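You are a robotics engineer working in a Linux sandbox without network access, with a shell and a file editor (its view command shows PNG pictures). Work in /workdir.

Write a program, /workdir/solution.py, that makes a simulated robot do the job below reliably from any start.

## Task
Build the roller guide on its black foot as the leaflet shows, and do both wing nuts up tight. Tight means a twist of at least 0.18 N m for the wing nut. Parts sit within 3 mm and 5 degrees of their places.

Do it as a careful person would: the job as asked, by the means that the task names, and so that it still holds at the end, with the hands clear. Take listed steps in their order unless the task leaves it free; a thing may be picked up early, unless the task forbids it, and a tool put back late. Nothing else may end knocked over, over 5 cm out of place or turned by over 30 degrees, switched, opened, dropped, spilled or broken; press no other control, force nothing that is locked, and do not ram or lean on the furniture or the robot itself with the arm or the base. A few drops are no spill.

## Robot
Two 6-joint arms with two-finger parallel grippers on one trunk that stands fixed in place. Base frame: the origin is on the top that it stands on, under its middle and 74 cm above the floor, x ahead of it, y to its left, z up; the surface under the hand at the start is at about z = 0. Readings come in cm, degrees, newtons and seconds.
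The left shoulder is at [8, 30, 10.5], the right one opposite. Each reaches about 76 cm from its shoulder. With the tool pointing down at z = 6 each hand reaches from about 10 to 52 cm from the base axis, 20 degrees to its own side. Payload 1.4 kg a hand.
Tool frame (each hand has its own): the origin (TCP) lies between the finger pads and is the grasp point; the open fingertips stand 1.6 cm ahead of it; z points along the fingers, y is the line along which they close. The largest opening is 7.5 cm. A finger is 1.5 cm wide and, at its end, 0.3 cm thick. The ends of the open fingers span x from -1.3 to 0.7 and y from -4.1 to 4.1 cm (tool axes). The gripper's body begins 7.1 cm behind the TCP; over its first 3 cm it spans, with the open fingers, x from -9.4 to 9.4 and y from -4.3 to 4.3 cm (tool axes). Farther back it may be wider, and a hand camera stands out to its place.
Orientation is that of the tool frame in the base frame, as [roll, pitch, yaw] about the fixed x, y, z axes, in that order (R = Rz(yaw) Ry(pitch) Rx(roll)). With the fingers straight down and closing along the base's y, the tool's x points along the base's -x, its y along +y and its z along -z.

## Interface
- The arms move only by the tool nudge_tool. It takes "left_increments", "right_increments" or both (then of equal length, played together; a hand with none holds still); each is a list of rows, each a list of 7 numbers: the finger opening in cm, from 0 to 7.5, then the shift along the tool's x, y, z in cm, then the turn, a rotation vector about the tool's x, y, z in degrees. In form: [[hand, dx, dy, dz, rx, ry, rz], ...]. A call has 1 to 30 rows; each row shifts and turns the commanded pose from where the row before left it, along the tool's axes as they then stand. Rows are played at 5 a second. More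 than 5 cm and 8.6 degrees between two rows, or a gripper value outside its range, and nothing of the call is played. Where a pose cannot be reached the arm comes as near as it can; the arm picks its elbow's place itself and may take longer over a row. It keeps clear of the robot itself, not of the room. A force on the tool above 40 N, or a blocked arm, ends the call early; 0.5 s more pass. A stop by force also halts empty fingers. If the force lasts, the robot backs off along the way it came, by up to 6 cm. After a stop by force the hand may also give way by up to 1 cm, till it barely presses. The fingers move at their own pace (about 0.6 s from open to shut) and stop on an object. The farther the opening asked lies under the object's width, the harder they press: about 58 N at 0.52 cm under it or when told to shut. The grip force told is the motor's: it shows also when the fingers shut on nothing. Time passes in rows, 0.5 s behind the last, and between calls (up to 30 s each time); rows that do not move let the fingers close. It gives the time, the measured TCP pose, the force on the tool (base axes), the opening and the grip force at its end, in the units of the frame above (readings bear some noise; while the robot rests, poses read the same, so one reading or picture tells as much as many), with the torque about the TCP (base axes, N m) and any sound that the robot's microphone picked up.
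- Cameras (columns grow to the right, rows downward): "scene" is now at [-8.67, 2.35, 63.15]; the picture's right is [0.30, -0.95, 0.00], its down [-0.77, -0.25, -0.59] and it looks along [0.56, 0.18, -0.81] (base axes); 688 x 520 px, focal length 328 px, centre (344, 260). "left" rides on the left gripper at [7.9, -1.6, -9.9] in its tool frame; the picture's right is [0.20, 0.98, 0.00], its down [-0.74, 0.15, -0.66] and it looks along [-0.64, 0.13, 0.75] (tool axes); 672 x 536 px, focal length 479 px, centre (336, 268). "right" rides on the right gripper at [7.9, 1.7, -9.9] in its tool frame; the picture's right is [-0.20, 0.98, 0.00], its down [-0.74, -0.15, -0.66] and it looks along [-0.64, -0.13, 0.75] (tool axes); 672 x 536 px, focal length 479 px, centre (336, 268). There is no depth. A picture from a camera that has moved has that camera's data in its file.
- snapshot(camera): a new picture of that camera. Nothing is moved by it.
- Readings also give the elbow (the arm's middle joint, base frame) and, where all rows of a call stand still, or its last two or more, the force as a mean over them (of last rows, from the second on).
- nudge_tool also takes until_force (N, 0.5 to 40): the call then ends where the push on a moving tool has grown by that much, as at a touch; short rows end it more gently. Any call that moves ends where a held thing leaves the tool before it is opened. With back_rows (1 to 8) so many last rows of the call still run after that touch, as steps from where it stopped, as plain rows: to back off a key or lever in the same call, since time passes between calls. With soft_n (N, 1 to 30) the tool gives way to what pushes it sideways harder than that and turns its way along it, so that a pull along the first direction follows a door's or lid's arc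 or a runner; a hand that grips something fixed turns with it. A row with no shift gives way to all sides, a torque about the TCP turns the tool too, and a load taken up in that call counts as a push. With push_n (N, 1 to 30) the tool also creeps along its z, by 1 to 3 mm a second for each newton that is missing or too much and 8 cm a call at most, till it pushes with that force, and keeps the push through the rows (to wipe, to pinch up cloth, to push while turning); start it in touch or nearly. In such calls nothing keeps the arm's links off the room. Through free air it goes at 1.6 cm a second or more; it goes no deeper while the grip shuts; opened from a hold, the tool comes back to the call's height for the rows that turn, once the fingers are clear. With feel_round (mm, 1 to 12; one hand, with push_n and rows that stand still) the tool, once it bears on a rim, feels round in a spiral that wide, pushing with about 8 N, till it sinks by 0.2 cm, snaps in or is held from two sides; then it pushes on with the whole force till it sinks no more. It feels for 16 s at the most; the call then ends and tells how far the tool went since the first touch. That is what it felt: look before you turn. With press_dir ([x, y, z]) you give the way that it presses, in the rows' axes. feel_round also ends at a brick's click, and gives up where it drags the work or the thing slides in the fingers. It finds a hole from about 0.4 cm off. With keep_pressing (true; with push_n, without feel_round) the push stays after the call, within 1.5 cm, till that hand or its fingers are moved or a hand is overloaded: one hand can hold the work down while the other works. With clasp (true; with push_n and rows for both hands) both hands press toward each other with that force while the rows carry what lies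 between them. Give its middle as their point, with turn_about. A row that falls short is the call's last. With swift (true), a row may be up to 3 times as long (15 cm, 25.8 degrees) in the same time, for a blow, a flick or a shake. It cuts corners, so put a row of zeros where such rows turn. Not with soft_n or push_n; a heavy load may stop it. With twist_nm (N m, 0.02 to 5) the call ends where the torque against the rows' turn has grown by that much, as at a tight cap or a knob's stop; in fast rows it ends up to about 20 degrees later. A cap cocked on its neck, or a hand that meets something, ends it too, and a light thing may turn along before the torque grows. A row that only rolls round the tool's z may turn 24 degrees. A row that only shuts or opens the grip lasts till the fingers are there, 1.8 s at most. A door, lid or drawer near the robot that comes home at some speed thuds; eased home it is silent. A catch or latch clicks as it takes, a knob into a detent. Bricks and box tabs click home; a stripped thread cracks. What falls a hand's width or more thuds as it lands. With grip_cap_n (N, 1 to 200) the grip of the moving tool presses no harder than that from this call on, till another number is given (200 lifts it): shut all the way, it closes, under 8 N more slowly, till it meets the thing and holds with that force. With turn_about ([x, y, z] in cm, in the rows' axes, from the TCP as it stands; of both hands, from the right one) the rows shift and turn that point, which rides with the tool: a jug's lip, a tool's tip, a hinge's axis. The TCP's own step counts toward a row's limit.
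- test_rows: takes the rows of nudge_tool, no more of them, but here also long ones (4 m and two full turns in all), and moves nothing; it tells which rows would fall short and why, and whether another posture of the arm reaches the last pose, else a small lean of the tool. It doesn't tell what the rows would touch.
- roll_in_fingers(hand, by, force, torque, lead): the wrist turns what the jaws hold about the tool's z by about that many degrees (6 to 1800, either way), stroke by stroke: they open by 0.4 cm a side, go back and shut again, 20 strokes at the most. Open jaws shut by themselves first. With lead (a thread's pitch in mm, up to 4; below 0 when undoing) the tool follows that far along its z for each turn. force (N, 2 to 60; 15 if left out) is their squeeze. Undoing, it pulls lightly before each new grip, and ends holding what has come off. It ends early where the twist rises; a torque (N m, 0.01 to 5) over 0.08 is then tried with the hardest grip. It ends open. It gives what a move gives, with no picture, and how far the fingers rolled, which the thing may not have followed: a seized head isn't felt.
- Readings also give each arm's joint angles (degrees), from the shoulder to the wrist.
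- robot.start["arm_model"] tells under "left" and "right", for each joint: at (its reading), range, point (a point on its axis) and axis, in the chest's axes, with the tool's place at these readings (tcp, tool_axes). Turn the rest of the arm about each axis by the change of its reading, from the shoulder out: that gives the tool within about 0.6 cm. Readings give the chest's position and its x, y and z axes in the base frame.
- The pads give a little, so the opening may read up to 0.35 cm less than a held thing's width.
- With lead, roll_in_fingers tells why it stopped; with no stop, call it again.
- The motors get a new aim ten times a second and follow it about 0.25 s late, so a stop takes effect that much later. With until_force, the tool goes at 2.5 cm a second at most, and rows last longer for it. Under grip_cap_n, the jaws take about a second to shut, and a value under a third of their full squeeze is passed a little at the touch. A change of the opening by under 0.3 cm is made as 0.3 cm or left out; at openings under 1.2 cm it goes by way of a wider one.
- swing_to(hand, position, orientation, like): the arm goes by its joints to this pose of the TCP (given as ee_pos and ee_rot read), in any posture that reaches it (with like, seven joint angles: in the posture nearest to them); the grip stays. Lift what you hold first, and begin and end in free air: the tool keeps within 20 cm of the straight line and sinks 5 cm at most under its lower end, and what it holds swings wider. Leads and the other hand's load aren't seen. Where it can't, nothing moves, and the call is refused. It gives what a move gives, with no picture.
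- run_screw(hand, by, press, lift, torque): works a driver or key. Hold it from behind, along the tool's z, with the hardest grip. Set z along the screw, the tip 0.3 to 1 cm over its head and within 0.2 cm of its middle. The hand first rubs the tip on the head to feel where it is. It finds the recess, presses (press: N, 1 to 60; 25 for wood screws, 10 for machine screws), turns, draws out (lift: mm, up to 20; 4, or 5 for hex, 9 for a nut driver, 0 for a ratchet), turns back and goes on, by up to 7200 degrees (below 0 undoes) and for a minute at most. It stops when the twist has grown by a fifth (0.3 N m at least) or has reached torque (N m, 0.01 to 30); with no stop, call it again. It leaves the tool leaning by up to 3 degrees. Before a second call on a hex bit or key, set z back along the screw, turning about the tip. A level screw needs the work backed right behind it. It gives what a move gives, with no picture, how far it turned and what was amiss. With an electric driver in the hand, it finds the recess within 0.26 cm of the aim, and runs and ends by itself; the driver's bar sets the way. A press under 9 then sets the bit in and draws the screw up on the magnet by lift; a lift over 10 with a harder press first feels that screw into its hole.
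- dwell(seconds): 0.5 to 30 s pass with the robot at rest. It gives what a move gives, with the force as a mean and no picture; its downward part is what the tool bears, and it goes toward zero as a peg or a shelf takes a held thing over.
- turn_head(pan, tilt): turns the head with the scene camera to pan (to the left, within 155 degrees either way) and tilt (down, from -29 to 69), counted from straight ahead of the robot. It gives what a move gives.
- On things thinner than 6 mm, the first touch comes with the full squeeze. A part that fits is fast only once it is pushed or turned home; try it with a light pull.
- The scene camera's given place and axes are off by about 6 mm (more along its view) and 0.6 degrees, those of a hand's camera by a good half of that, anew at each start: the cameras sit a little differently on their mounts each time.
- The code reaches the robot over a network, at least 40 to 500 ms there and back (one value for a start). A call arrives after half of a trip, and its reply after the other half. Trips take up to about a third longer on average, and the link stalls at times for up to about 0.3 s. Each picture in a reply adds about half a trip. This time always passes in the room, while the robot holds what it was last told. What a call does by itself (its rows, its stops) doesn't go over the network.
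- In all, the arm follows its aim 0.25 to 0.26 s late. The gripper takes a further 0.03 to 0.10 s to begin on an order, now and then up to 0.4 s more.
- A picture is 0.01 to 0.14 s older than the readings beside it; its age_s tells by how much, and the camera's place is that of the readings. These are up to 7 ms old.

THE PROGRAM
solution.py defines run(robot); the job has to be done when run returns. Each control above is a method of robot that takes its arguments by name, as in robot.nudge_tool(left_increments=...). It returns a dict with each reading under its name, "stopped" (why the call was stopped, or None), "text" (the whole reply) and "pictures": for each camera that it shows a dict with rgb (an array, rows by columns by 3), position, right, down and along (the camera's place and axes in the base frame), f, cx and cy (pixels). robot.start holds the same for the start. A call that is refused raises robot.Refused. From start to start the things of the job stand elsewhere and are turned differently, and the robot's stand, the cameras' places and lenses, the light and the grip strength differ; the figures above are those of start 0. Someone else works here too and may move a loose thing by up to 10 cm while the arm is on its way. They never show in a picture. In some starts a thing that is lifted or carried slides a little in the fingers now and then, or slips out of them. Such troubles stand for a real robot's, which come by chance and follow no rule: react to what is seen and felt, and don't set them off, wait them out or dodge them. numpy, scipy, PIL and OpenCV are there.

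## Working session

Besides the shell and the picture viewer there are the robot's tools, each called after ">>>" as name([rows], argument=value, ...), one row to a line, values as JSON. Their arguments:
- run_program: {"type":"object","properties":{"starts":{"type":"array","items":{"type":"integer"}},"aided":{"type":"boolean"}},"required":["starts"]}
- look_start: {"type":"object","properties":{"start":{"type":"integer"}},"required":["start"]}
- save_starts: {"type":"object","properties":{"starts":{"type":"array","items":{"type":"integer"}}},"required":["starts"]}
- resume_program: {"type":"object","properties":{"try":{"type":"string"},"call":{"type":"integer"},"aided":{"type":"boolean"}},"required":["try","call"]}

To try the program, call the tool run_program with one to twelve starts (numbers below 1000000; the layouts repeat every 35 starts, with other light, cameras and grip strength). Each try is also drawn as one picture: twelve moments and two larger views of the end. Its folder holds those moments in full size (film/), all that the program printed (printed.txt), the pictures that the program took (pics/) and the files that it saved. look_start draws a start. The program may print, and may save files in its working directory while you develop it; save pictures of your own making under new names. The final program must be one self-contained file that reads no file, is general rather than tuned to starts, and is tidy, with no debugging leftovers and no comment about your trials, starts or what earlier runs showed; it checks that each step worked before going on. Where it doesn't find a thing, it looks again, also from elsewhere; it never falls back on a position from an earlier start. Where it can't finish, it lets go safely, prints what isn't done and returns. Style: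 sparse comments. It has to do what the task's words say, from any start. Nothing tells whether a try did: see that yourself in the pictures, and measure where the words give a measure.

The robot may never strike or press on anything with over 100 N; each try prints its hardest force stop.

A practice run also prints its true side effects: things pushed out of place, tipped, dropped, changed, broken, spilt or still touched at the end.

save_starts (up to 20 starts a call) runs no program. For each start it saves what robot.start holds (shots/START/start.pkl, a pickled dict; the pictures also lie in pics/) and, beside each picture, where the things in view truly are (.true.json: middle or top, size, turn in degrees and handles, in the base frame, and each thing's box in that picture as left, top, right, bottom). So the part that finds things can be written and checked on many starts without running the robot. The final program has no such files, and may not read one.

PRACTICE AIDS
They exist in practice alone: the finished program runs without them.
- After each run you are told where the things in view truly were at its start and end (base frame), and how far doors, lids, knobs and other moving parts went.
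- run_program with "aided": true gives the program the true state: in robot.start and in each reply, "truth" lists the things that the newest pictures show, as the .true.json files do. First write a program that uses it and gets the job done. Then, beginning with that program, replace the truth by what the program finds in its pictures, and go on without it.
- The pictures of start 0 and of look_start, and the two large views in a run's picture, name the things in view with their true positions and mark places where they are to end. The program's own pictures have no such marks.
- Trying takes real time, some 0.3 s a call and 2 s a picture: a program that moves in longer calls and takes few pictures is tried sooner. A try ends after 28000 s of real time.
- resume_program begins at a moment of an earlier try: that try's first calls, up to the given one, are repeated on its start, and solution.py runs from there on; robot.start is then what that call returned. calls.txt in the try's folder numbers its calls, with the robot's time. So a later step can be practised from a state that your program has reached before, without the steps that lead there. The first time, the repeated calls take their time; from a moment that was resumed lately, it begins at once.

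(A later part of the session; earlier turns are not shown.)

```bash
cd /workdir; cat dev/ed.py; ls runs | grep ^035; grep -n "SETBACK" runs/035_start56/say.txt | head; n=$(grep -n "SETBACK" runs/035_start56/say.txt | head -1 | cut -d: -f1); sed -n "$((n-32)),$((n+30))p" runs/035_start56/say.txt
```

```text
import glob
def path(a):
    hits=[p for p in sorted(glob.glob('/workdir/dev/src/*.py')) for _ in range(open(p).read().count(a))]
    assert len(hits)==1,(hits,a[:200]); return hits[0]
def sub(*x):
    a,b=x[-2:]; p=path(a);s=open(p).read();open(p,'w').write(s.replace(a,b))
def cut(*x):
    """replace from marker a up to (not including) marker b"""
    a,b,new=x[-3:]; p=path(a);s=open(p).read();i=s.index(a);j=s.index(b,i+1) if b else len(s);open(p,'w').write(s[:i]+new+s[j:])
035_start11
035_start13
035_start27
035_start28
035_start29
035_start31
035_start47
035_start50
035_start52
035_start56
035_start6
035_start68
45: 49  102 SETBACK the axle has turned in the fingers
49: 52  108 SETBACK the axle has turned in the fingers
74: 70  142 SETBACK the axle is not at its seat
177:144  273 SETBACK no axle where one was expected
178:144  273 SETBACK no axle was seen
190:156  310 SETBACK no axle where one was expected
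200:159  314 SETBACK no axle where one was expected
208:162  318 SETBACK no axle where one was expected
297:252  539 SETBACK no axle was seen
307:262  569 SETBACK no axle where one was expected
 28   65    see rail 0.00/0/0.0 [0. 0. 0. 0. 0. 0.] 
 28   65    see axle 0.85/179/3.7 [3.  1.  0.1 0.3 1.1 0. ] 
 28   65    see axle 0.72/157/3.0 [2.8 0.7 0.  0.2 0.5 0. ] 
 28   65    see nut 0.38/169/1.7 [0. 0. 0. 0. 0. 0.] 
 28   65    see bush 0.95/50/0.4 [-0.  -3.4 -0.6 -2.9  0.  -0. ] 
 28   65    see bush 0.00/0/0.0 [0. 0. 0. 0. 0. 0.] 
 28   65    see axle 0.82/147/2.5 [ 2.4  0.4 -0.  -0.4  0.4  0. ] 
 28   65 replan left cost 1.1 tilt 15 goal [19.707 18.634  0.45 ]
 30   70    see axle 0.88/227/3.4 [ 0.1  0.1  0.   0.  -0.1 -0. ] 
 30   70 at grasp [3.069 1.084 0.721]
 32   72    see axle 0.81/225/5.6 [ 0.  -0.  -0.  -0.  -0.1 -0. ] 
 32   72 at grasp [-1.72   1.035 -1.285]
 33   73 shut 0.65 [ 0.19 -0.13  1.57]
 35   75    see axle 0.93/198/0.8 [ 0.2  0.3 -0.2  0.2 -0.  -0. ] 
 35   75 in hand [ 0.624  1.732 -1.877  0.281 -0.081 -0.012]
 36   75    ask every row is in reach
 38   80    see axle 0.95/197/0.7 [-0.  -0.1 -0.1  0.   0.1 -0. ] 
 38   80    see foot 0.85/1556/1.4 [ 0.1 -0.   0.   0.  -0.   0.2] 
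 38   80    miss [ 0.1  1.9 77.8  0.4  0.5]
 41   84    see axle 0.86/197/0.4 [ 0.  -0.1 -0.1  0.  -0.   0. ] 
 41   84    see foot 0.83/1604/2.5 [-0.2  0.3 -0.   0.   0.   0. ] 
 41   84    miss [-1.  -3.4 26.1  2.2  2.9]
 41   84    aim [ 0.375 -2.068]
 42   87    aim [ 0.358 -0.87 ]
 43   89    aim [-0.351 -0.148]
 44   91 sunk [0. 0.] [ 1.2 -0.1 14.9 -0.9 -1.2] [-1.44 -0.09  8.92]
 45   94    stirred 1.30 [ 1.1 -0.3 14.9 -1.1 -1.3]
 46   97    stirred 1.80 [-0.  -1.3 13.4 -1.1 -1.3]
 47  100    stirred 2.20 [ 0.1 -0.9 11.  -1.5 -1.8]
 49  102    see axle 0.79/79/1.1 [ -0.  -11.4   2.6 -14.9  -0.1  -3.9] DRIFT 0.25
 49  102    see foot 0.80/1919/3.1 [-0.3  0.3 -0.   0.   0.  -0.2] 
 49  102    miss [ -0.2 -12.6   5.8   0.6  14.8]
 49  102 SETBACK the axle has turned in the fingers
 52  108    see axle 0.81/187/4.9 [ -0.6   7.7  -7.6  15.4   2.  -11.7] 
 52  108    see foot 0.87/1901/2.1 [ 0.3  0.2 -0.   0.   0.   0.3] 
 52  108    miss [ -2.5   7.7  67.2   4.  -14.8]
 52  108 SETBACK the axle has turned in the fingers
 54  112    see axle 0.78/193/1.3 [-0.3  0.6  0.5 -0.   0.1 -2.1] 
 54  112    see foot 0.92/765/2.8 [-0.1  0.1  0.  -0.  -0.  -0.3] 
 54  112    miss [ 2.2  0.2 76.  -0.  -0.1]
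 57  117    see axle 0.65/193/0.6 [-0.1  0.1  0.2 -0.2  0.  -0.5] 
 57  117    see foot 0.85/1082/3.3 [ 0.2 -0.4  0.  -0.  -0.   0.1] 
 57  117    miss [-3.  -3.3 27.5  2.6  3.4]
 57  117    aim [ 1.084 -0.382]
 58  119    aim [0.422 0.292]
 59  122 sunk [0. 0.] [ 3.4  3.4  8.9 -1.9 -1.9] [-2.14  0.19  3.76]
 61  124    see axle 0.78/126/1.3 [-0.8  1.9 -3.5  2.4  0.6 -0. ] DRIFT 0.10
 61  124    see foot 0.85/1135/1.7 [-0.1 -0.   0.   0.  -0.   0. ] 
 61  124    miss [ 4.   4.4  5.6 -2.3 -0.7]
 64  128    see foot 0.81/892/0.9 [ 0.1  0.  -0.  -0.   0.  -0. ] 
 64  128    see axle 0.72/201/4.1 [-3.  -0.4  6.6 -3.5 -0.9 -0. ] DRIFT 0.05
 64  128 TRUE axle [-2.78  0.6   4.3 ] tilt 0 yaw -160.0 foot [18.9, 22.6] 92.00
 66  131    see foot 0.85/1800/1.2 [ 0.2 -0.   0.  -0.   0.  -0.1] 
 66  131    see axle 0.72/146/1.3 [ 2.6  5.7 -1.2  2.6  0.4 -0. ] DRIFT 0.80
 66  131 TRUE axle [-2.78  0.6   4.3 ] tilt 0 yaw -160.0 foot [18.9, 22.6] 92.00
 68  135    see foot 0.83/1760/1.8 [ 0.  -0.3  0.  -0.   0.   0.1] 
 68  135    see axle 0.75/205/5.9 [-4.9  2.   6.7  0.4  0.9  0. ] 
 68  135 TRUE axle [-2.78  0.6   4.3 ] tilt 0 yaw -160.0 foot [18.9, 22.6] 92.00
 70  142    see foot 0.86/1237/2.3 [-0.1  0.2  0.  -0.  -0.  -0.2] 
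 70  142    see axle 0.81/228/1.1 [-0.1 -0.1  2.8 -3.1  0.7 -0. ] DRIFT 0.05
 70  142 TRUE axle [-2.78  0.6   4.3 ] tilt 0 yaw -160.0 foot [18.9, 22.6] 92.00
 70  142 SETBACK the axle is not at its seat
 71  142    ask every row is in reach
```

```bash
cd /workdir; cat dev/dry.py
```

```text
"""dry run: ideal perception, kinematic robot with friction play"""
import sys; sys.path.insert(0,'dev')
import lib
from t18 import *
import types, traceback
OUT=[]
def _say(*a): OUT.append(' '.join('%.2f'%x if isinstance(x,float) else str(x) for x in a))
lib.say=_say; lib.truly=lambda *a:None
class Fake:
    class Refused(Exception):pass
    def __init__(s,st):
        s.start=st; s.k={h:Kinematics(st,h,Belief()) for h in('left','right')}
        s.C={h:k.read_pose(st) for h,k in s.k.items()}; s.q={h:k.joints(s.C[h]) for h,k in s.k.items()}
        s.w={'left':7.5,'right':7.5}; s.t=0; s.n=0; s.pics=0; s.target=0; s.twist=0
    def reply(s,short=False):
        s.n+=1; r={'stopped':None}
        if short: r['hand out of reach']=1
        for h,k in s.k.items():
            T=k.nominal(s.q[h]); r.update({h+'_ee_pos':T[:3,3],h+'_ee_rot':Rotation.from_matrix(T[:3,:3]).as_euler('xyz',degrees=True),h+'_width':s.w[h],h+'_contact_force':[0,0,0],h+'_wrist_torque':[0,0,s.twist],h+'_joint angles':[0]*7})
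        return r
    def swing_to(s,hand,position,orientation,like):
        s.C[hand]=frame(position,Rotation.from_euler('xyz',orientation,degrees=True).as_matrix()); s.q[hand]=s.k[hand].joints(s.C[hand]); s.t+=1; return s.reply()
    def test_rows(s,**kw):
        s.asks=getattr(s,'asks',0)+1
        for h,k in s.k.items():
            rows=np.array(kw.get(h+'_increments',[])).reshape(-1,7); C=s.C[h]
            assert len(rows)<=30
            if norm(rows[:,1:4]).sum()>400 or norm(rows[:,4:]).sum()>720: _say('SHORT test too long',norm(rows[:,1:4]).sum(),norm(rows[:,4:]).sum())
            for r in rows:
                C=C@small(r[1:]*np.repeat([1,DEG],3))
                if self_gap(k,k.joints(C))+k.shyness<0: return {'text':'fall short'}
        return {'text':'ok'}
    def nudge_tool(s,**kw):
        short=False
        for h,k in s.k.items():
            for r in kw.get(h+'_increments',[]):
                assert norm(np.array(r[1:4]))<=5 and norm(np.array(r[4:]))<=8.6 and 0<=r[0]<=7.5,r
                s.C[h]=s.C[h]@small(np.array(r[1:])*np.repeat([1,DEG],3)); a=k.joints(s.C[h]); s.t+=.2
                over=np.maximum(a-k.high,k.low-a)
                if over.max()>3*DEG or norm(gap(k.nominal(a),s.C[h])[:3])>1: short=True; _say('SHORT',(over/DEG).round(),norm(gap(k.nominal(a),s.C[h])[:3]))
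                if self_gap(k,a)+k.shyness<0: short=True; _say('SHORT guard',self_gap(k,a)+k.shyness)
                s.q[h]=s.q[h].clip(a-FRICTION_LAG,a+FRICTION_LAG).clip(k.low,k.high); s.w[h]=r[0] or s.target
        s.t+=.8; return s.reply(short)
GOODFIT=types.SimpleNamespace(score=np.float64(.9),share=np.float64(1),length=np.float64(300))
class Dry(Job):
    def survey(s):
        for a in s.arms: s.park(a)
        if s.foot: return
        s.leaflet=s.add('leaflet',s.L,slack(.1))
        for k,P in s.T:
            if k=='foot': s.enter(Sighting(3,k,P),.1)
            else: s.add(k,P,slack(.1),trust=3)
    def spot(s,*a): pass
    def reconsider(s,*a): pass
    def look(s,arm): s.robot.pics+=1; s.robot.t+=.3
    def track(s,view,body,*d,wary=False): return GOODFIT
    def clasp(s,part,tr): s.robot.target=tr.width-.1; return Job.clasp(s,part,tr)
    def half_turn(s,arm,nut,stroke):
        s.robot.target=1.25; s.robot.twist=.6*(nut.turned>11.5*np.pi); return Job.half_turn(s,arm,nut,stroke)
def holders(s):
    out=[]
    for t in truth(s):
        if t['name']=='thrust washer' and 'b' not in out: pass
    return out
if __name__=='__main__':
  for s in (map(int,sys.argv[1:]) if sys.argv[1:] else range(35)):
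    OUT.clear(); st=start(s); r=Fake(st); t=time.time(); j=Dry(r); j.T=layout(s); j.L=find_leaflet(Picture(st['pictures']['scene']))[1]
    n={k:sum(x.kind==k for x in SEATS)-sum(x[0]==k for x in j.T) for k in GRIPS}
    res='done'; rng=np.random.default_rng(s)
    for k,v in n.items():
        for _ in range(v if k!='axle' else 0):
            while True:
                p=np.r_[rng.uniform(12,50),rng.uniform(-25,45),0]
                if min(norm(apply(P,SHAPES[q].skin)-p).min() for q,P in j.T)>3+SHAPES[k].radius and apply(inverse(j.L),p[None])[0,0]<-6 and min(norm(p-a.base) for a in j.arms)>18: break
            j.T.append((k,standing(*p,rng.uniform(0,3))))
    if n['axle']:
        j.T=[e for e in j.T if e[0]!='axle']+[('axle',standing(40+4.5*i,-30,.4)) for i in range(3)]
    import os
    for k in os.environ.get('LIE','').split():
        i=[i for i,e in enumerate(j.T) if e[0]==k][0]; del j.T[i]
        while True:
            p=np.r_[rng.uniform(8,60),rng.uniform(-25,50),0]
            if min(norm(apply(P,SHAPES[q].skin)-p).min() for q,P in j.T)>.5+SHAPES[k].radius and apply(inverse(j.L),p[None])[0,0]<-6 and min(norm(p-a.base) for a in j.arms)>16 and norm(p)>14: break
        j.T.append((k,standing(*p,rng.uniform(0,6.3))@postures(k)[-1][0]))
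    try: j.build(); j.stand_clear()
    except Setback as e: res='FAIL %s'%e
    except Exception: res=traceback.format_exc()[-700:]
    open('/tmp/dry%d.txt'%s,'w').write('\n'.join(OUT))
    ev=[o[:60] for o in OUT if o.startswith(('SETB','slide','route','SHORT'))]
    print(s,res,'%.0fs sim %.0f calls %d pics %d asks %d relays %d'%(time.time()-t,r.t,r.n,r.pics,getattr(r,'asks',0),sum(o.startswith('set down') for o in OUT)),*list(dict.fromkeys(ev))[:4],sep=' | ',flush=True)
```

```bash
cd /workdir; grep -H "DRIFT 0.25" runs/03[35]_start*/say.txt | grep -v "see \(foot\|board\|stand\|tray\)" | sed 's/runs.//; s/.say.txt//' | head -60; echo; grep -H "DRIFT 0.10" runs/035_start*/say.txt | sed 's/runs.//; s/.say.txt//' | head -70
```

```text
033_start27: 39   94    see axle 0.79/157/0.6 [ 0.2 -0.5 -0.4  0.   0.2  0.2] DRIFT 0.25
033_start28: 54  126    see axle 0.85/258/0.3 [ 1.9 -1.7 -1.2 -1.9 -2.5  0. ] DRIFT 0.25
033_start28:240  505    see axle 0.86/131/0.5 [ 3.6 -3.5  0.  -4.2 -4.6 -0.4] DRIFT 0.25
033_start29: 30   71    see axle 0.89/220/3.1 [ 1.6  1.3  0.   1.2 -0.9 -0.4] DRIFT 0.25
033_start52: 43  101    see axle 0.83/158/0.1 [ 0.1 -0.4  0.  -0.5 -0.1 -0.4] DRIFT 0.25
033_start52: 50  114    see axle 0.84/78/0.3 [ 2.4 -1.5  1.  -2.3 -3.7 -0.1] DRIFT 0.25
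033_start56: 39   82    see axle 0.77/162/0.8 [ 0.2  1.6  1.8 -1.1  0.2  0.2] DRIFT 0.25
035_start11: 88  172    see washer 0.88/244/0.8 [ 0.1  0.2 -0.  -0.1 -0.1 -0.1] DRIFT 0.25
035_start11:240  400    see roller 0.94/657/1.5 [ 2.3  0.3  0.  -0.  -0.1 -0.5] DRIFT 0.25
035_start11:311  530    see spacer 0.93/274/1.0 [-2.4  0.6 -0.  -0.  -0.   0. ] DRIFT 0.25
035_start11:329  560    see spacer 0.94/277/1.1 [ 0.5  2.1 -0.  -0.  -0.  -0.1] DRIFT 0.25
035_start13: 98  192    see washer 0.89/256/0.9 [ 0.1  1.2 -0.  -0.1 -0.1 -0. ] DRIFT 0.25
035_start13:118  231    see washer 0.93/210/0.6 [-0.6 -1.2 -0.  -0.1 -0.   0. ] DRIFT 0.25
035_start13:141  273    see washer 0.91/213/0.6 [ 0.5 -1.3  0.  -0.1 -0.  -0.1] DRIFT 0.25
035_start13:262  477    see roller 0.95/692/1.5 [ 1.4  1.4 -0.  -0.1 -0.1  0.2] DRIFT 0.25
035_start13:284  517    see spacer 0.87/278/0.9 [ 0.6  0.6 -0.  -0.1  0.  -0.3] DRIFT 0.25
035_start13:303  550    see spacer 0.93/314/1.2 [ 2.8 -0.6  0.  -0.   0.  -0.1] DRIFT 0.25
035_start13:328  597    see rail 0.75/1621/3.6 [-0.6 -1.1  0.1 -0.1 -0.1  0.2] DRIFT 0.25
035_start27: 31   79    see axle 0.90/222/1.0 [-1.8 -0.  -0.   0.  -0.1 -0.1] DRIFT 0.25
035_start27: 56  132    see axle 0.75/209/1.3 [-2.9 -0.8  0.  -0.  -0.1  0. ] DRIFT 0.25
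035_start27:100  213    see washer 0.70/242/1.6 [ 1.3 -1.1  0.1  0.2 -0.  -0. ] DRIFT 0.25
035_start27:142  296    see washer 0.75/249/1.1 [ 1.1 -1.   0.   0.1 -0.1  0. ] DRIFT 0.25
035_start28:107  232    see washer 0.81/204/0.8 [-0.9  0.7 -0.  -0.1 -0.1  0. ] DRIFT 0.25
035_start28:111  242    see washer 0.72/217/2.0 [ 2.7  0.6  0.1  0.1  0.2 -0.1] DRIFT 0.25
035_start28:130  279    see washer 0.89/197/0.6 [-0.9 -0.1 -0.  -0.  -0.1 -0. ] DRIFT 0.25
035_start28:136  292    see washer 0.72/223/1.8 [ 2.4 -0.5  0.1  0.2  0.2 -0.1] DRIFT 0.25
035_start28:152  322    see washer 0.75/198/1.1 [-1.9 -0.9 -0.   0.  -0.2 -0. ] DRIFT 0.25
035_start28:156  331    see washer 0.80/212/1.9 [ 3.2  2.   0.1 -0.   0.2 -0.1] DRIFT 0.25
035_start28:167  352    see washer 0.99/175/0.7 [ 1.9  0.2  1.5 -4.4 -0.4 -0.7] DRIFT 0.25
035_start28:277  579    see roller 0.93/665/1.2 [-0.6 -2.3 -0.   0.  -0.1 -0.3] DRIFT 0.25
035_start28:611 1324    see nut 0.80/346/0.6 [ 0.3 -0.  -3.5 -0.2 -0.4  4.1] DRIFT 0.25
035_start29:115  212    see washer 0.80/255/1.1 [ 0.5 -0.7  0.1  0.1  0.1 -0.1] DRIFT 0.25
035_start29:131  237    see washer 0.93/206/0.9 [ 0.5 -2.  -0.  -0.1 -0.  -0.1] DRIFT 0.25
035_start29:133  242    see washer 0.77/254/1.3 [ 0.9 -1.4  0.1  0.2  0.  -0.1] DRIFT 0.25
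035_start31: 95  173    see washer 0.86/252/1.0 [ 0.   0.9 -0.  -0.1 -0.1 -0.1] DRIFT 0.25
035_start31:137  238    see washer 0.91/259/0.9 [-0.8  1.2 -0.  -0.1 -0.1  0. ] DRIFT 0.25
035_start31:657 1308    see spacer 0.89/292/0.8 [ 1.7  1.1 -0.  -0.  -0.  -0.1] DRIFT 0.25
035_start31:688 1353    see spacer 0.87/294/1.2 [ 2.2 -0.2  0.  -0.   0.   0.3] DRIFT 0.25
035_start31:1085 2254    see nut 0.45/154/1.1 [ 0.1  1.1  0.  -0.   0.  -2.1] DRIFT 0.25
035_start47:114  223    see washer 0.87/241/0.7 [-0.5  0.3  0.  -0.1 -0.  -0. ] DRIFT 0.25
035_start50:107  186    see washer 0.89/243/0.8 [-0.4  0.2 -0.  -0.1 -0.1  0.1] DRIFT 0.25
035_start50:313  549    see spacer 0.90/259/0.6 [ 1. -0. -0.  0. -0. -0.] DRIFT 0.25
035_start52:143  282    see washer 0.88/264/0.7 [-0.5 -0.9  0.  -0.  -0.1 -0. ] DRIFT 0.25
035_start52:418  828    see rail 0.83/1582/1.4 [-0.8  0.8  0.  -0.4  0.  -0. ] DRIFT 0.25
035_start56: 49  102    see axle 0.79/79/1.1 [ -0.  -11.4   2.6 -14.9  -0.1  -3.9] DRIFT 0.25
035_start56: 74  148    see axle 0.87/161/1.3 [-1.8 -1.2 -0.  -0.5 -0.5  0.1] DRIFT 0.25
035_start56: 78  152    see axle 0.92/226/1.0 [-1.6 -0.8 -0.  -0.2 -0.2  0.1] DRIFT 0.25
035_start56:121  235    see axle 0.85/163/1.4 [-2.8 -0.8 -0.  -0.2 -0.3 -0.1] DRIFT 0.25
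035_start6:109  208    see washer 0.88/243/0.8 [ 0.1  1.  -0.  -0.1 -0.   0. ] DRIFT 0.25
035_start6:132  247    see washer 0.91/243/0.8 [ 0.3  1.1  0.  -0.1 -0.1 -0.1] DRIFT 0.25
035_start6:536  946    see nut 0.84/430/0.7 [-0.7  1.4  0.   0.  -0.  -0.4] DRIFT 0.25
035_start68: 56  117    see axle 0.79/188/4.2 [-8.7 -3.4  0.   0.  -0.4 -0.3] DRIFT 0.25
035_start68: 60  124    see axle 0.78/276/2.0 [-2.8  2.9 -0.  -0.  -0.1 -0.2] DRIFT 0.25
035_start68:127  240    see washer 0.89/202/0.7 [ 0.5  1.4  0.  -0.1 -0.   0. ] DRIFT 0.25
035_start68:129  244    see washer 0.90/230/1.0 [-0.9  1.2  0.  -0.1 -0.2  0. ] DRIFT 0.25
035_start68:150  277    see washer 0.78/221/1.3 [-1.4  2.  -0.  -0.  -0.2 -0. ] DRIFT 0.25
035_start68:356  588    see rail 0.76/1329/2.7 [-0.3 -1.8  0.1 -0.1 -0.1  0.1] DRIFT 0.25
035_start68:360  594    see rail 0.77/1313/2.1 [-0.   0.6  0.1 -0.1  0.  -0.1] DRIFT 0.25

035_start13:136  264    see washer 0.93/164/1.1 [-0.   0.   0.8 -5.9 -0.  -0.1] DRIFT 0.10
035_start13:289  525    see spacer 0.87/132/0.7 [ 0.1 -0.1 -0.3  1.   0.7 -0. ] DRIFT 0.10
035_start27:184  356    see bush 0.90/134/3.3 [-3.3  0.1 -7.4  0.1  3.   0. ] DRIFT 0.10
035_start27:192  372    see bush 0.94/135/0.7 [-0.1 -0.1  0.3 -0.2  1.3 -0. ] DRIFT 0.10
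035_start27:274  524    see roller 0.96/532/0.6 [-0.2  0.8  0.   2.3  0.6  0. ] DRIFT 0.10
035_start27:560 1155    see nut 0.85/355/0.5 [ 0.4 -0.  -1.  -0.   0.   0.1] DRIFT 0.10
035_start28:125  269    see washer 0.90/104/1.1 [ 0.5 -0.3  0.4  0.2  1.2  0.1] DRIFT 0.10
035_start28:181  387    see washer 0.62/55/0.7 [-0.4 -0.1  0.4  0.1 -4.2 -0.2] DRIFT 0.10
035_start28:183  391    see washer 0.95/172/0.7 [ 0.3  0.1 -0.5 -0.2  3.5  0.5] DRIFT 0.10
035_start28:323  671    see spacer 0.92/123/1.1 [ 1.3 -0.5 -0.6 -2.5 -4.6  0. ] DRIFT 0.10
035_start28:421  886    see rail 0.77/1459/3.3 [-1.3 -0.4 -3.  -0.6  0.3 -0.1] DRIFT 0.10
035_start29:108  199    see washer 0.85/156/1.1 [ 0.1  0.3  0.7 -4.3  0.8  0. ] DRIFT 0.10
035_start29:126  229    see washer 0.88/160/1.1 [-0.   0.6  0.1 -5.7  0.3 -0.2] DRIFT 0.10
035_start29:145  261    see washer 0.86/129/0.9 [ 0.   0.4  0.4 -4.3  1.3 -0.2] DRIFT 0.10
035_start31: 84  157    see axle 0.73/60/0.2 [ 0.   0.   0.  -0.1  0.1  0. ] DRIFT 0.10
035_start31:693 1361    see spacer 0.99/155/1.0 [-0.3  1.  -2.9  1.6  0.6  0. ] DRIFT 0.10
035_start31:751 1494    see rail 0.84/1487/2.9 [ 0.2 -0.2 -0.1 -1.1 -0.1  0.1] DRIFT 0.10
035_start31:760 1506    see rail 0.82/1450/0.4 [-0.5  0.   0.2  0.   1.6  0.1] DRIFT 0.10
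035_start31:801 1597    see nut 0.77/354/1.1 [-0.8 -0.  -0.9  0.1  0.1  0.3] DRIFT 0.10
035_start47: 66  134    see axle 0.74/84/0.2 [ 0.2 -0.7  0.2 -1.3 -0.3  0. ] DRIFT 0.10
035_start47:107  208    see washer 0.96/162/1.3 [-0.1  0.   0.9 -5.7  0.  -0.1] DRIFT 0.10
035_start47:144  277    see washer 0.95/127/1.2 [-0.  -0.   0.9 -5.7 -1.6  0. ] DRIFT 0.10
035_start50:100  175    see washer 0.92/168/0.9 [-0.1  0.3 -0.1  1.1  0.7  0. ] DRIFT 0.10
035_start50:125  217    see washer 0.97/140/1.0 [-0.2  0.2  0.5 -3.9 -4.  -0.1] DRIFT 0.10
035_start52:262  501    see roller 0.93/595/1.0 [ 0.5 -0.1 -0.2 -1.1 -2.3 -0.1] DRIFT 0.10
035_start52:394  779    see rail 0.81/1498/0.6 [-0.1 -0.1  0.  -0.   1.  -0. ] DRIFT 0.10
035_start52:600 1228    see nut 0.82/427/2.5 [ 0.3 -0.2 -1.1  0.4 -2.5 -0.1] DRIFT 0.10
035_start56: 61  124    see axle 0.78/126/1.3 [-0.8  1.9 -3.5  2.4  0.6 -0. ] DRIFT 0.10
035_start6:125  233    see washer 0.96/163/1.4 [-0.1 -0.2  1.  -6.5  0.1 -0.1] DRIFT 0.10
035_start6:370  621    see rail 0.85/1555/2.8 [ 0.9  0.2  1.  -0.  -0.5  0.2] DRIFT 0.10
035_start68: 35   76    see axle 0.88/318/4.4 [ 0.1  4.7  5.9 -2.1  0.9 -0.1] DRIFT 0.10
035_start68: 40   85    see axle 0.88/329/0.9 [ 0.2  0.4  0.1  0.2 -0.2 -0.1] DRIFT 0.10
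035_start68: 51  109    see axle 0.80/220/0.9 [-0.1 -3.2  0.7 -4.9  0.  -0. ] DRIFT 0.10
035_start68: 67  134    see axle 0.98/281/2.9 [-0.9  4.3  6.1  0.   0.3  0. ] DRIFT 0.10
035_start68: 91  176    see axle 0.95/303/2.9 [-1.1  5.1  4.6  1.1  0.6  0. ] DRIFT 0.10
035_start68: 96  185    see axle 0.93/156/1.1 [-0.5  1.2  1.1  2.3  0.7  0. ] DRIFT 0.10
035_start68:141  262    see washer 0.93/131/1.1 [-0.5  0.4  0.3 -3.8 -3.4 -0.2] DRIFT 0.10
035_start68:159  291    see washer 0.86/168/1.6 [-1.3  1.2  0.2 -4.7 -4.2 -0.2] DRIFT 0.10
035_start68:220  388    see bush 0.92/155/1.6 [-2.6  0.2  2.9  0.1 -0.5 -0. ] DRIFT 0.10
035_start68:232  411    see bush 0.85/99/1.2 [ 0.8 -0.1 -0.2 -0.2 -1.7  0. ] DRIFT 0.10
```

```bash
cd /workdir; cat dev/layouts.py; python dev/layouts.py 2>&1 | cut -c1-220 | head -60
```

```text
import json,glob,pickle,collections,re,numpy as np
want={'steel axle':3,'thrust washer':3,'bronze bush':3,'guide roller':3,'spacer':2,'top rail':1,'wing nut':2,'guide foot':1}
A=collections.defaultdict(dict); full=collections.defaultdict(list)
def add(s,T):
    for t in T:
        if t['name'] in want and (t['centre'][2]<2.05 or t['name'] in('steel axle','guide foot') or t['name']=='spacer' and t['centre'][2]<2.6 or t['name']=='bronze bush' and t['centre'][2]<2.6):
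            L=A[s%35].setdefault(t['name'],[])
            if all(np.hypot(*(np.array(t['centre'])-o['centre'])[:2])>2.5 for o in L) and len(L)<want[t['name']]: L.append(t)
for s in range(35):
    for f in glob.glob(f'/workdir/shots/{s}/pics/*.true.json'):
        d=json.load(open(f)); add(s,d if isinstance(d,list) else d.get('things',d))
for r in sorted(glob.glob('/workdir/runs/*_start*')):
    s=int(r.split('start')[-1])
    try: L=pickle.load(open(r+'/log.pkl','rb'))
    except Exception: continue
    if len(L)>300: full[s%35].append(r.split('/')[-1][:3])
    for d in L:
        if d.get('truth') and d['pictures']: add(s,d['truth'])
for s in range(35):
    near=[(k.split()[-1],[round(x) for x in t['centre'][:2]]) for k,L in A[s].items() for t in L if min(np.hypot(t['centre'][0]-6,abs(t['centre'][1])-30),np.hypot(t['centre'][0]+9,t['centre'][1])+3)<16]
    print(s,full[s],{k.split()[-1]:v-len(A[s].get(k,[])) for k,v in want.items() if len(A[s].get(k,[]))!=v},near)
pickle.dump(dict(A),open('/workdir/dev/layouts.pkl','wb'))
0 ['026'] {} []
1 [] {'bush': 1, 'nut': 1} []
2 ['021', '022', '023', '032'] {} []
3 ['022', '026'] {} [('washer', [16, 39]), ('bush', [19, 27])]
4 ['022', '026'] {} []
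5 ['023', '032'] {'axle': 1, 'washer': 1, 'bush': 1} []
6 ['023', '032', '035'] {} [('spacer', [17, -26])]
7 [] {'washer': 2, 'bush': 1} [('washer', [21, 34])]
8 [] {'nut': 2} []
9 ['021', '022', '023'] {} []
10 ['022', '026'] {} [('nut', [-9, -12])]
11 ['035'] {} [('bush', [16, 34]), ('roller', [14, -17])]
12 ['035'] {} [('bush', [10, 20])]
13 ['035'] {} [('bush', [12, 20])]
14 ['026'] {} [('bush', [16, 30])]
15 ['021', '026', '035'] {} [('bush', [18, 34])]
16 [] {'washer': 1, 'nut': 1} []
17 ['022', '026', '035'] {} []
18 [] {'axle': 1, 'washer': 1} []
19 [] {'axle': 2, 'washer': 1, 'bush': 1} []
20 [] {'washer': 2} [('bush', [18, 22]), ('washer', [18, 29])]
21 ['026'] {} [('foot', [19, 23]), ('bush', [16, 38])]
22 [] {'bush': 1, 'nut': 1} [('bush', [20, 25])]
23 [] {'washer': 2, 'bush': 1} [('spacer', [19, 21])]
24 [] {'nut': 2} []
25 [] {'bush': 2} []
26 [] {'nut': 2} []
27 ['035'] {'nut': 1} [('bush', [14, 24])]
28 ['022', '035'] {} [('spacer', [16, -22])]
29 ['035'] {} [('bush', [9, 15]), ('nut', [12, -37])]
30 ['026'] {} []
31 ['035'] {} [('washer', [21, 36])]
32 ['026'] {} []
33 ['026', '035'] {} []
34 [] {'nut': 2} [('bush', [18, 29]), ('bush', [20, 24])]
```

```bash
cd /workdir; sed -n 1,60p dev/t18.py; cat dev/lib.py; cat dev/t74.py
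```

```text
from t4 import *
import time
NAMES={'guide foot':'foot','steel axle':'axle','thrust washer':'washer','bronze bush':'bush','guide roller':'roller','spacer':'spacer','top rail':'rail','wing nut':'nut'}
def layout(s):
    T=[]
    for t in truth(s):
        if t['name'] not in NAMES:continue
        k=NAMES[t['name']];P=standing(*t['centre'][:2],t['foot_top_z'][0],t['yaw']*DEG)
        if t['tilt']>30:P=standing(*t['centre'][:2],0,(t['yaw']-90)*DEG)@postures(k)[-1][0]
        T.append((k,P))
    ax=[P for k,P in T if k=='axle']
    if len(ax)==3:T.append(('stand',standing(*np.mean(ax,0)[:2,3],0,heading(ax[0]))))
    w=[P[:3,3] for k,P in T if k=='washer']
    if len(w)==3:
        c=np.mean(w,0);d=w[0]-w[1];F=standing(*c[:2],0,np.arctan2(d[1],d[0]))
        ax=[P[:3,3] for k,P in T if k=='axle'] or [np.array([70,30,0])]
        T.append(('board',min((F@hinge(2,a)@frame((0,3,0)) for a in(0,np.pi)),key=lambda B:norm(B[:3,3]-ax[0])*(-1 if s!=21 else 1)*0+(-norm(B[:3,3]-(6,30,0))))))
    return T
if __name__=='__main__':
  for s in (map(int,sys.argv[1:]) if sys.argv[1:] else range(35)):
    st=start(s);B=Belief();arms=[Kinematics(st,h,B) for h in('left','right')];T=layout(s);L=find_leaflet(Picture(st['pictures']['scene']))[1]
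    if not any(k=='foot' for k,P in T):print(s,'nofoot');continue
    foot=[P for k,P in T if k=='foot'][0];out=[];t=time.time()
    fixed=np.vstack([TRUNK,apply(L,BACKDROP)]+[np.vstack([x.skin(1.5) for x in ARM_BASE])+a.base*(1,1,0) for a in arms])
    for seat in SEATS:
        c=sorted([e for e in T if e[0]==seat.kind and len(e)==2],key=lambda e:norm(e[1][:3,3]-arms[0].base))
        if not c:T.append((seat.kind,foot@standing(seat.x,0,seat.rest),1));continue
        e=c[0];T=[x for x in T if x is not e];ob=np.vstack([fixed]+[apply(x[1],SHAPES[x[0]].skin) for x in T])
        if seat.kind=='nut':
            r=[stroke_range(a,foot,seat.x,ob) for a in arms];out.append('stroke'+''.join(a.name[0] for a,x in zip(arms,r) if x)+('!' if not any(r) else ''))
        tr=best_transfer([(arms[0],0),(arms[1],1)],seat.kind,e[1],seat_poses(foot,seat),ob,[0.] if seat.kind=='nut' else TILTS)
        if tr is None:out.append(seat.kind+'?(%d,%d)'%tuple(e[1][:2,3]))
        elif tr.cost>2.5:out.append('%s:%s%.0f/%d'%(seat.kind,tr.arm.name[0],tr.cost,round(np.arccos(-tr.grasp[2,2])/DEG)))
        T.append((seat.kind,foot@standing(seat.x,0,seat.rest),1))
    print(s,'%.0fs'%(time.time()-t),*out,flush=True)
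import glob,sys,pickle,json
sys.path.insert(0,'/workdir/dev')
from mont import mont
from PIL import Image
exec(compile(''.join(open(f).read() for f in sorted(glob.glob('/workdir/dev/src/*.py'))),'/workdir/dev/all.py','exec'))
open('/workdir/dev/all.py','w').write(''.join(open(f).read() for f in sorted(glob.glob('/workdir/dev/src/*.py'))))
np.set_printoptions(precision=3,suppress=True,linewidth=200)
def rgb(f): return np.array(Image.open(f).convert('RGB'))
def start(s): return pickle.load(open(f'/workdir/shots/{s}/start.pkl','rb'))
def loadrun(run):
    L=pickle.load(open(run+'/log.pkl','rb')); fs=sorted((f for f in glob.glob(run+'/pics/*.png') if '/000_' not in f),key=lambda f:int(f.split('/')[-1].split('_')[0]))
    for h,p in L[0]['pictures'].items(): p['rgb']=rgb(f'{run}/pics/000_{h}.png')
    out=[];last=None;k=0
    for d in L[1:]:
        if d['pictures']:
            (h,pd),=d['pictures'].items(); out.append(dict(pd,file=fs[k],hand=h,rd=last,n=d['n'],truth=d.get('truth')));k+=1
        else:last=d
    return L,out
def pic(d): return Picture(dict(d,rgb=rgb(d['file'])))
def draw(picture,items,S=3,box=None,gamma=1):
    im=(255*(picture.rgb/255)**gamma).astype(np.uint8)
    px=[(Outline(picture,sh,T,sc).pixels) for sh,T,sc in items]
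    if box is None:
        a=np.vstack(px); c=(a.min(0)+a.max(0))/2; r=(a.max(0)-a.min(0)).max()/2+12; box=np.r_[c-r,c+r]
    x0,y0,x1,y1=np.array(box).astype(int)
    im=np.pad(im,((400,400),(400,400),(0,0)))[y0+400:y1+400,x0+400:x1+400]
    if S>20:S=S/(x1-x0)
    im=cv2.resize(im,None,fx=S,fy=S,interpolation=cv2.INTER_CUBIC)
    for k,p in enumerate(px):
        for u in p: cv2.circle(im,tuple((((u-[x0,y0]+.5)*S-.5)*16).astype(int)),14,[(255,0,0),(0,255,0),(0,255,255)][k%3],-1,cv2.LINE_AA,4)
    return im
exec(open('/workdir/dev/debug.py').read())
def say(*a):print(*[('%.2f' % x if isinstance(x, float) else x) for x in a])
def keep(j):pass
PROXY=None

import types as _types
_mod = _types.ModuleType('job'); sys.modules['job'] = _mod
for _k, _v in list(globals().items()):
    if isinstance(_v, type): setattr(_mod, _k, _v)
class _U(pickle.Unpickler):
    def persistent_load(s, k): return None
def state(path): return _U(open(path,'rb')).load()
def shot(run,n): return next(d for d in loadrun(run)[1] if d['n']==n)
from replay import *
import replay
run=sys.argv[1]; R=Replay(run,int(sys.argv[2])); replay.PROXY=R
def sy(*a):
    if a[0]=='sunk': print(R.n,*a)
    if a[0]=='   miss':
        arm=next(a for a in j.arms if a.load); p=arm.load; F=j.foot.pose()
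        f=[t for t in R.truth if t['name']=='guide foot'][0]; FT=nearest_twin(standing(*f['centre'][:2],0,f['yaw']*DEG),F)
        est=apply(inverse(F),p.middle()[None])[0]
        c=min(((apply(inverse(FT),np.array([t['centre']]))[0],t) for t in R.truth if NAMES.get(t['name'])==p.kind),key=lambda e:norm(e[0]-est))
        W=turn((heading(F)-tool_yaw(arm.pose()))*Z)
        ax=W@(inverse(F)@p.pose())[:3,2]
        print(R.n,'true-est (fwd,left,up)',(W@(c[0]-est)).round(2),'est tilt',(ax[:2]/DEG).round(1),'true',c[1]['tilt'],'local',gap(p.local(),G[0] if G else p.local()).round(2)[:3],(gap(p.local(),G[0] if G else p.local())[3:]/DEG).round(1), 'sd',np.sqrt(np.diag(j.belief.cov[p.part,p.part])).round(3)); G.append(p.local())
G=[]
replay.say=sy
j=Job(R)
try: j.build()
except (End,Setback) as e: pass
```

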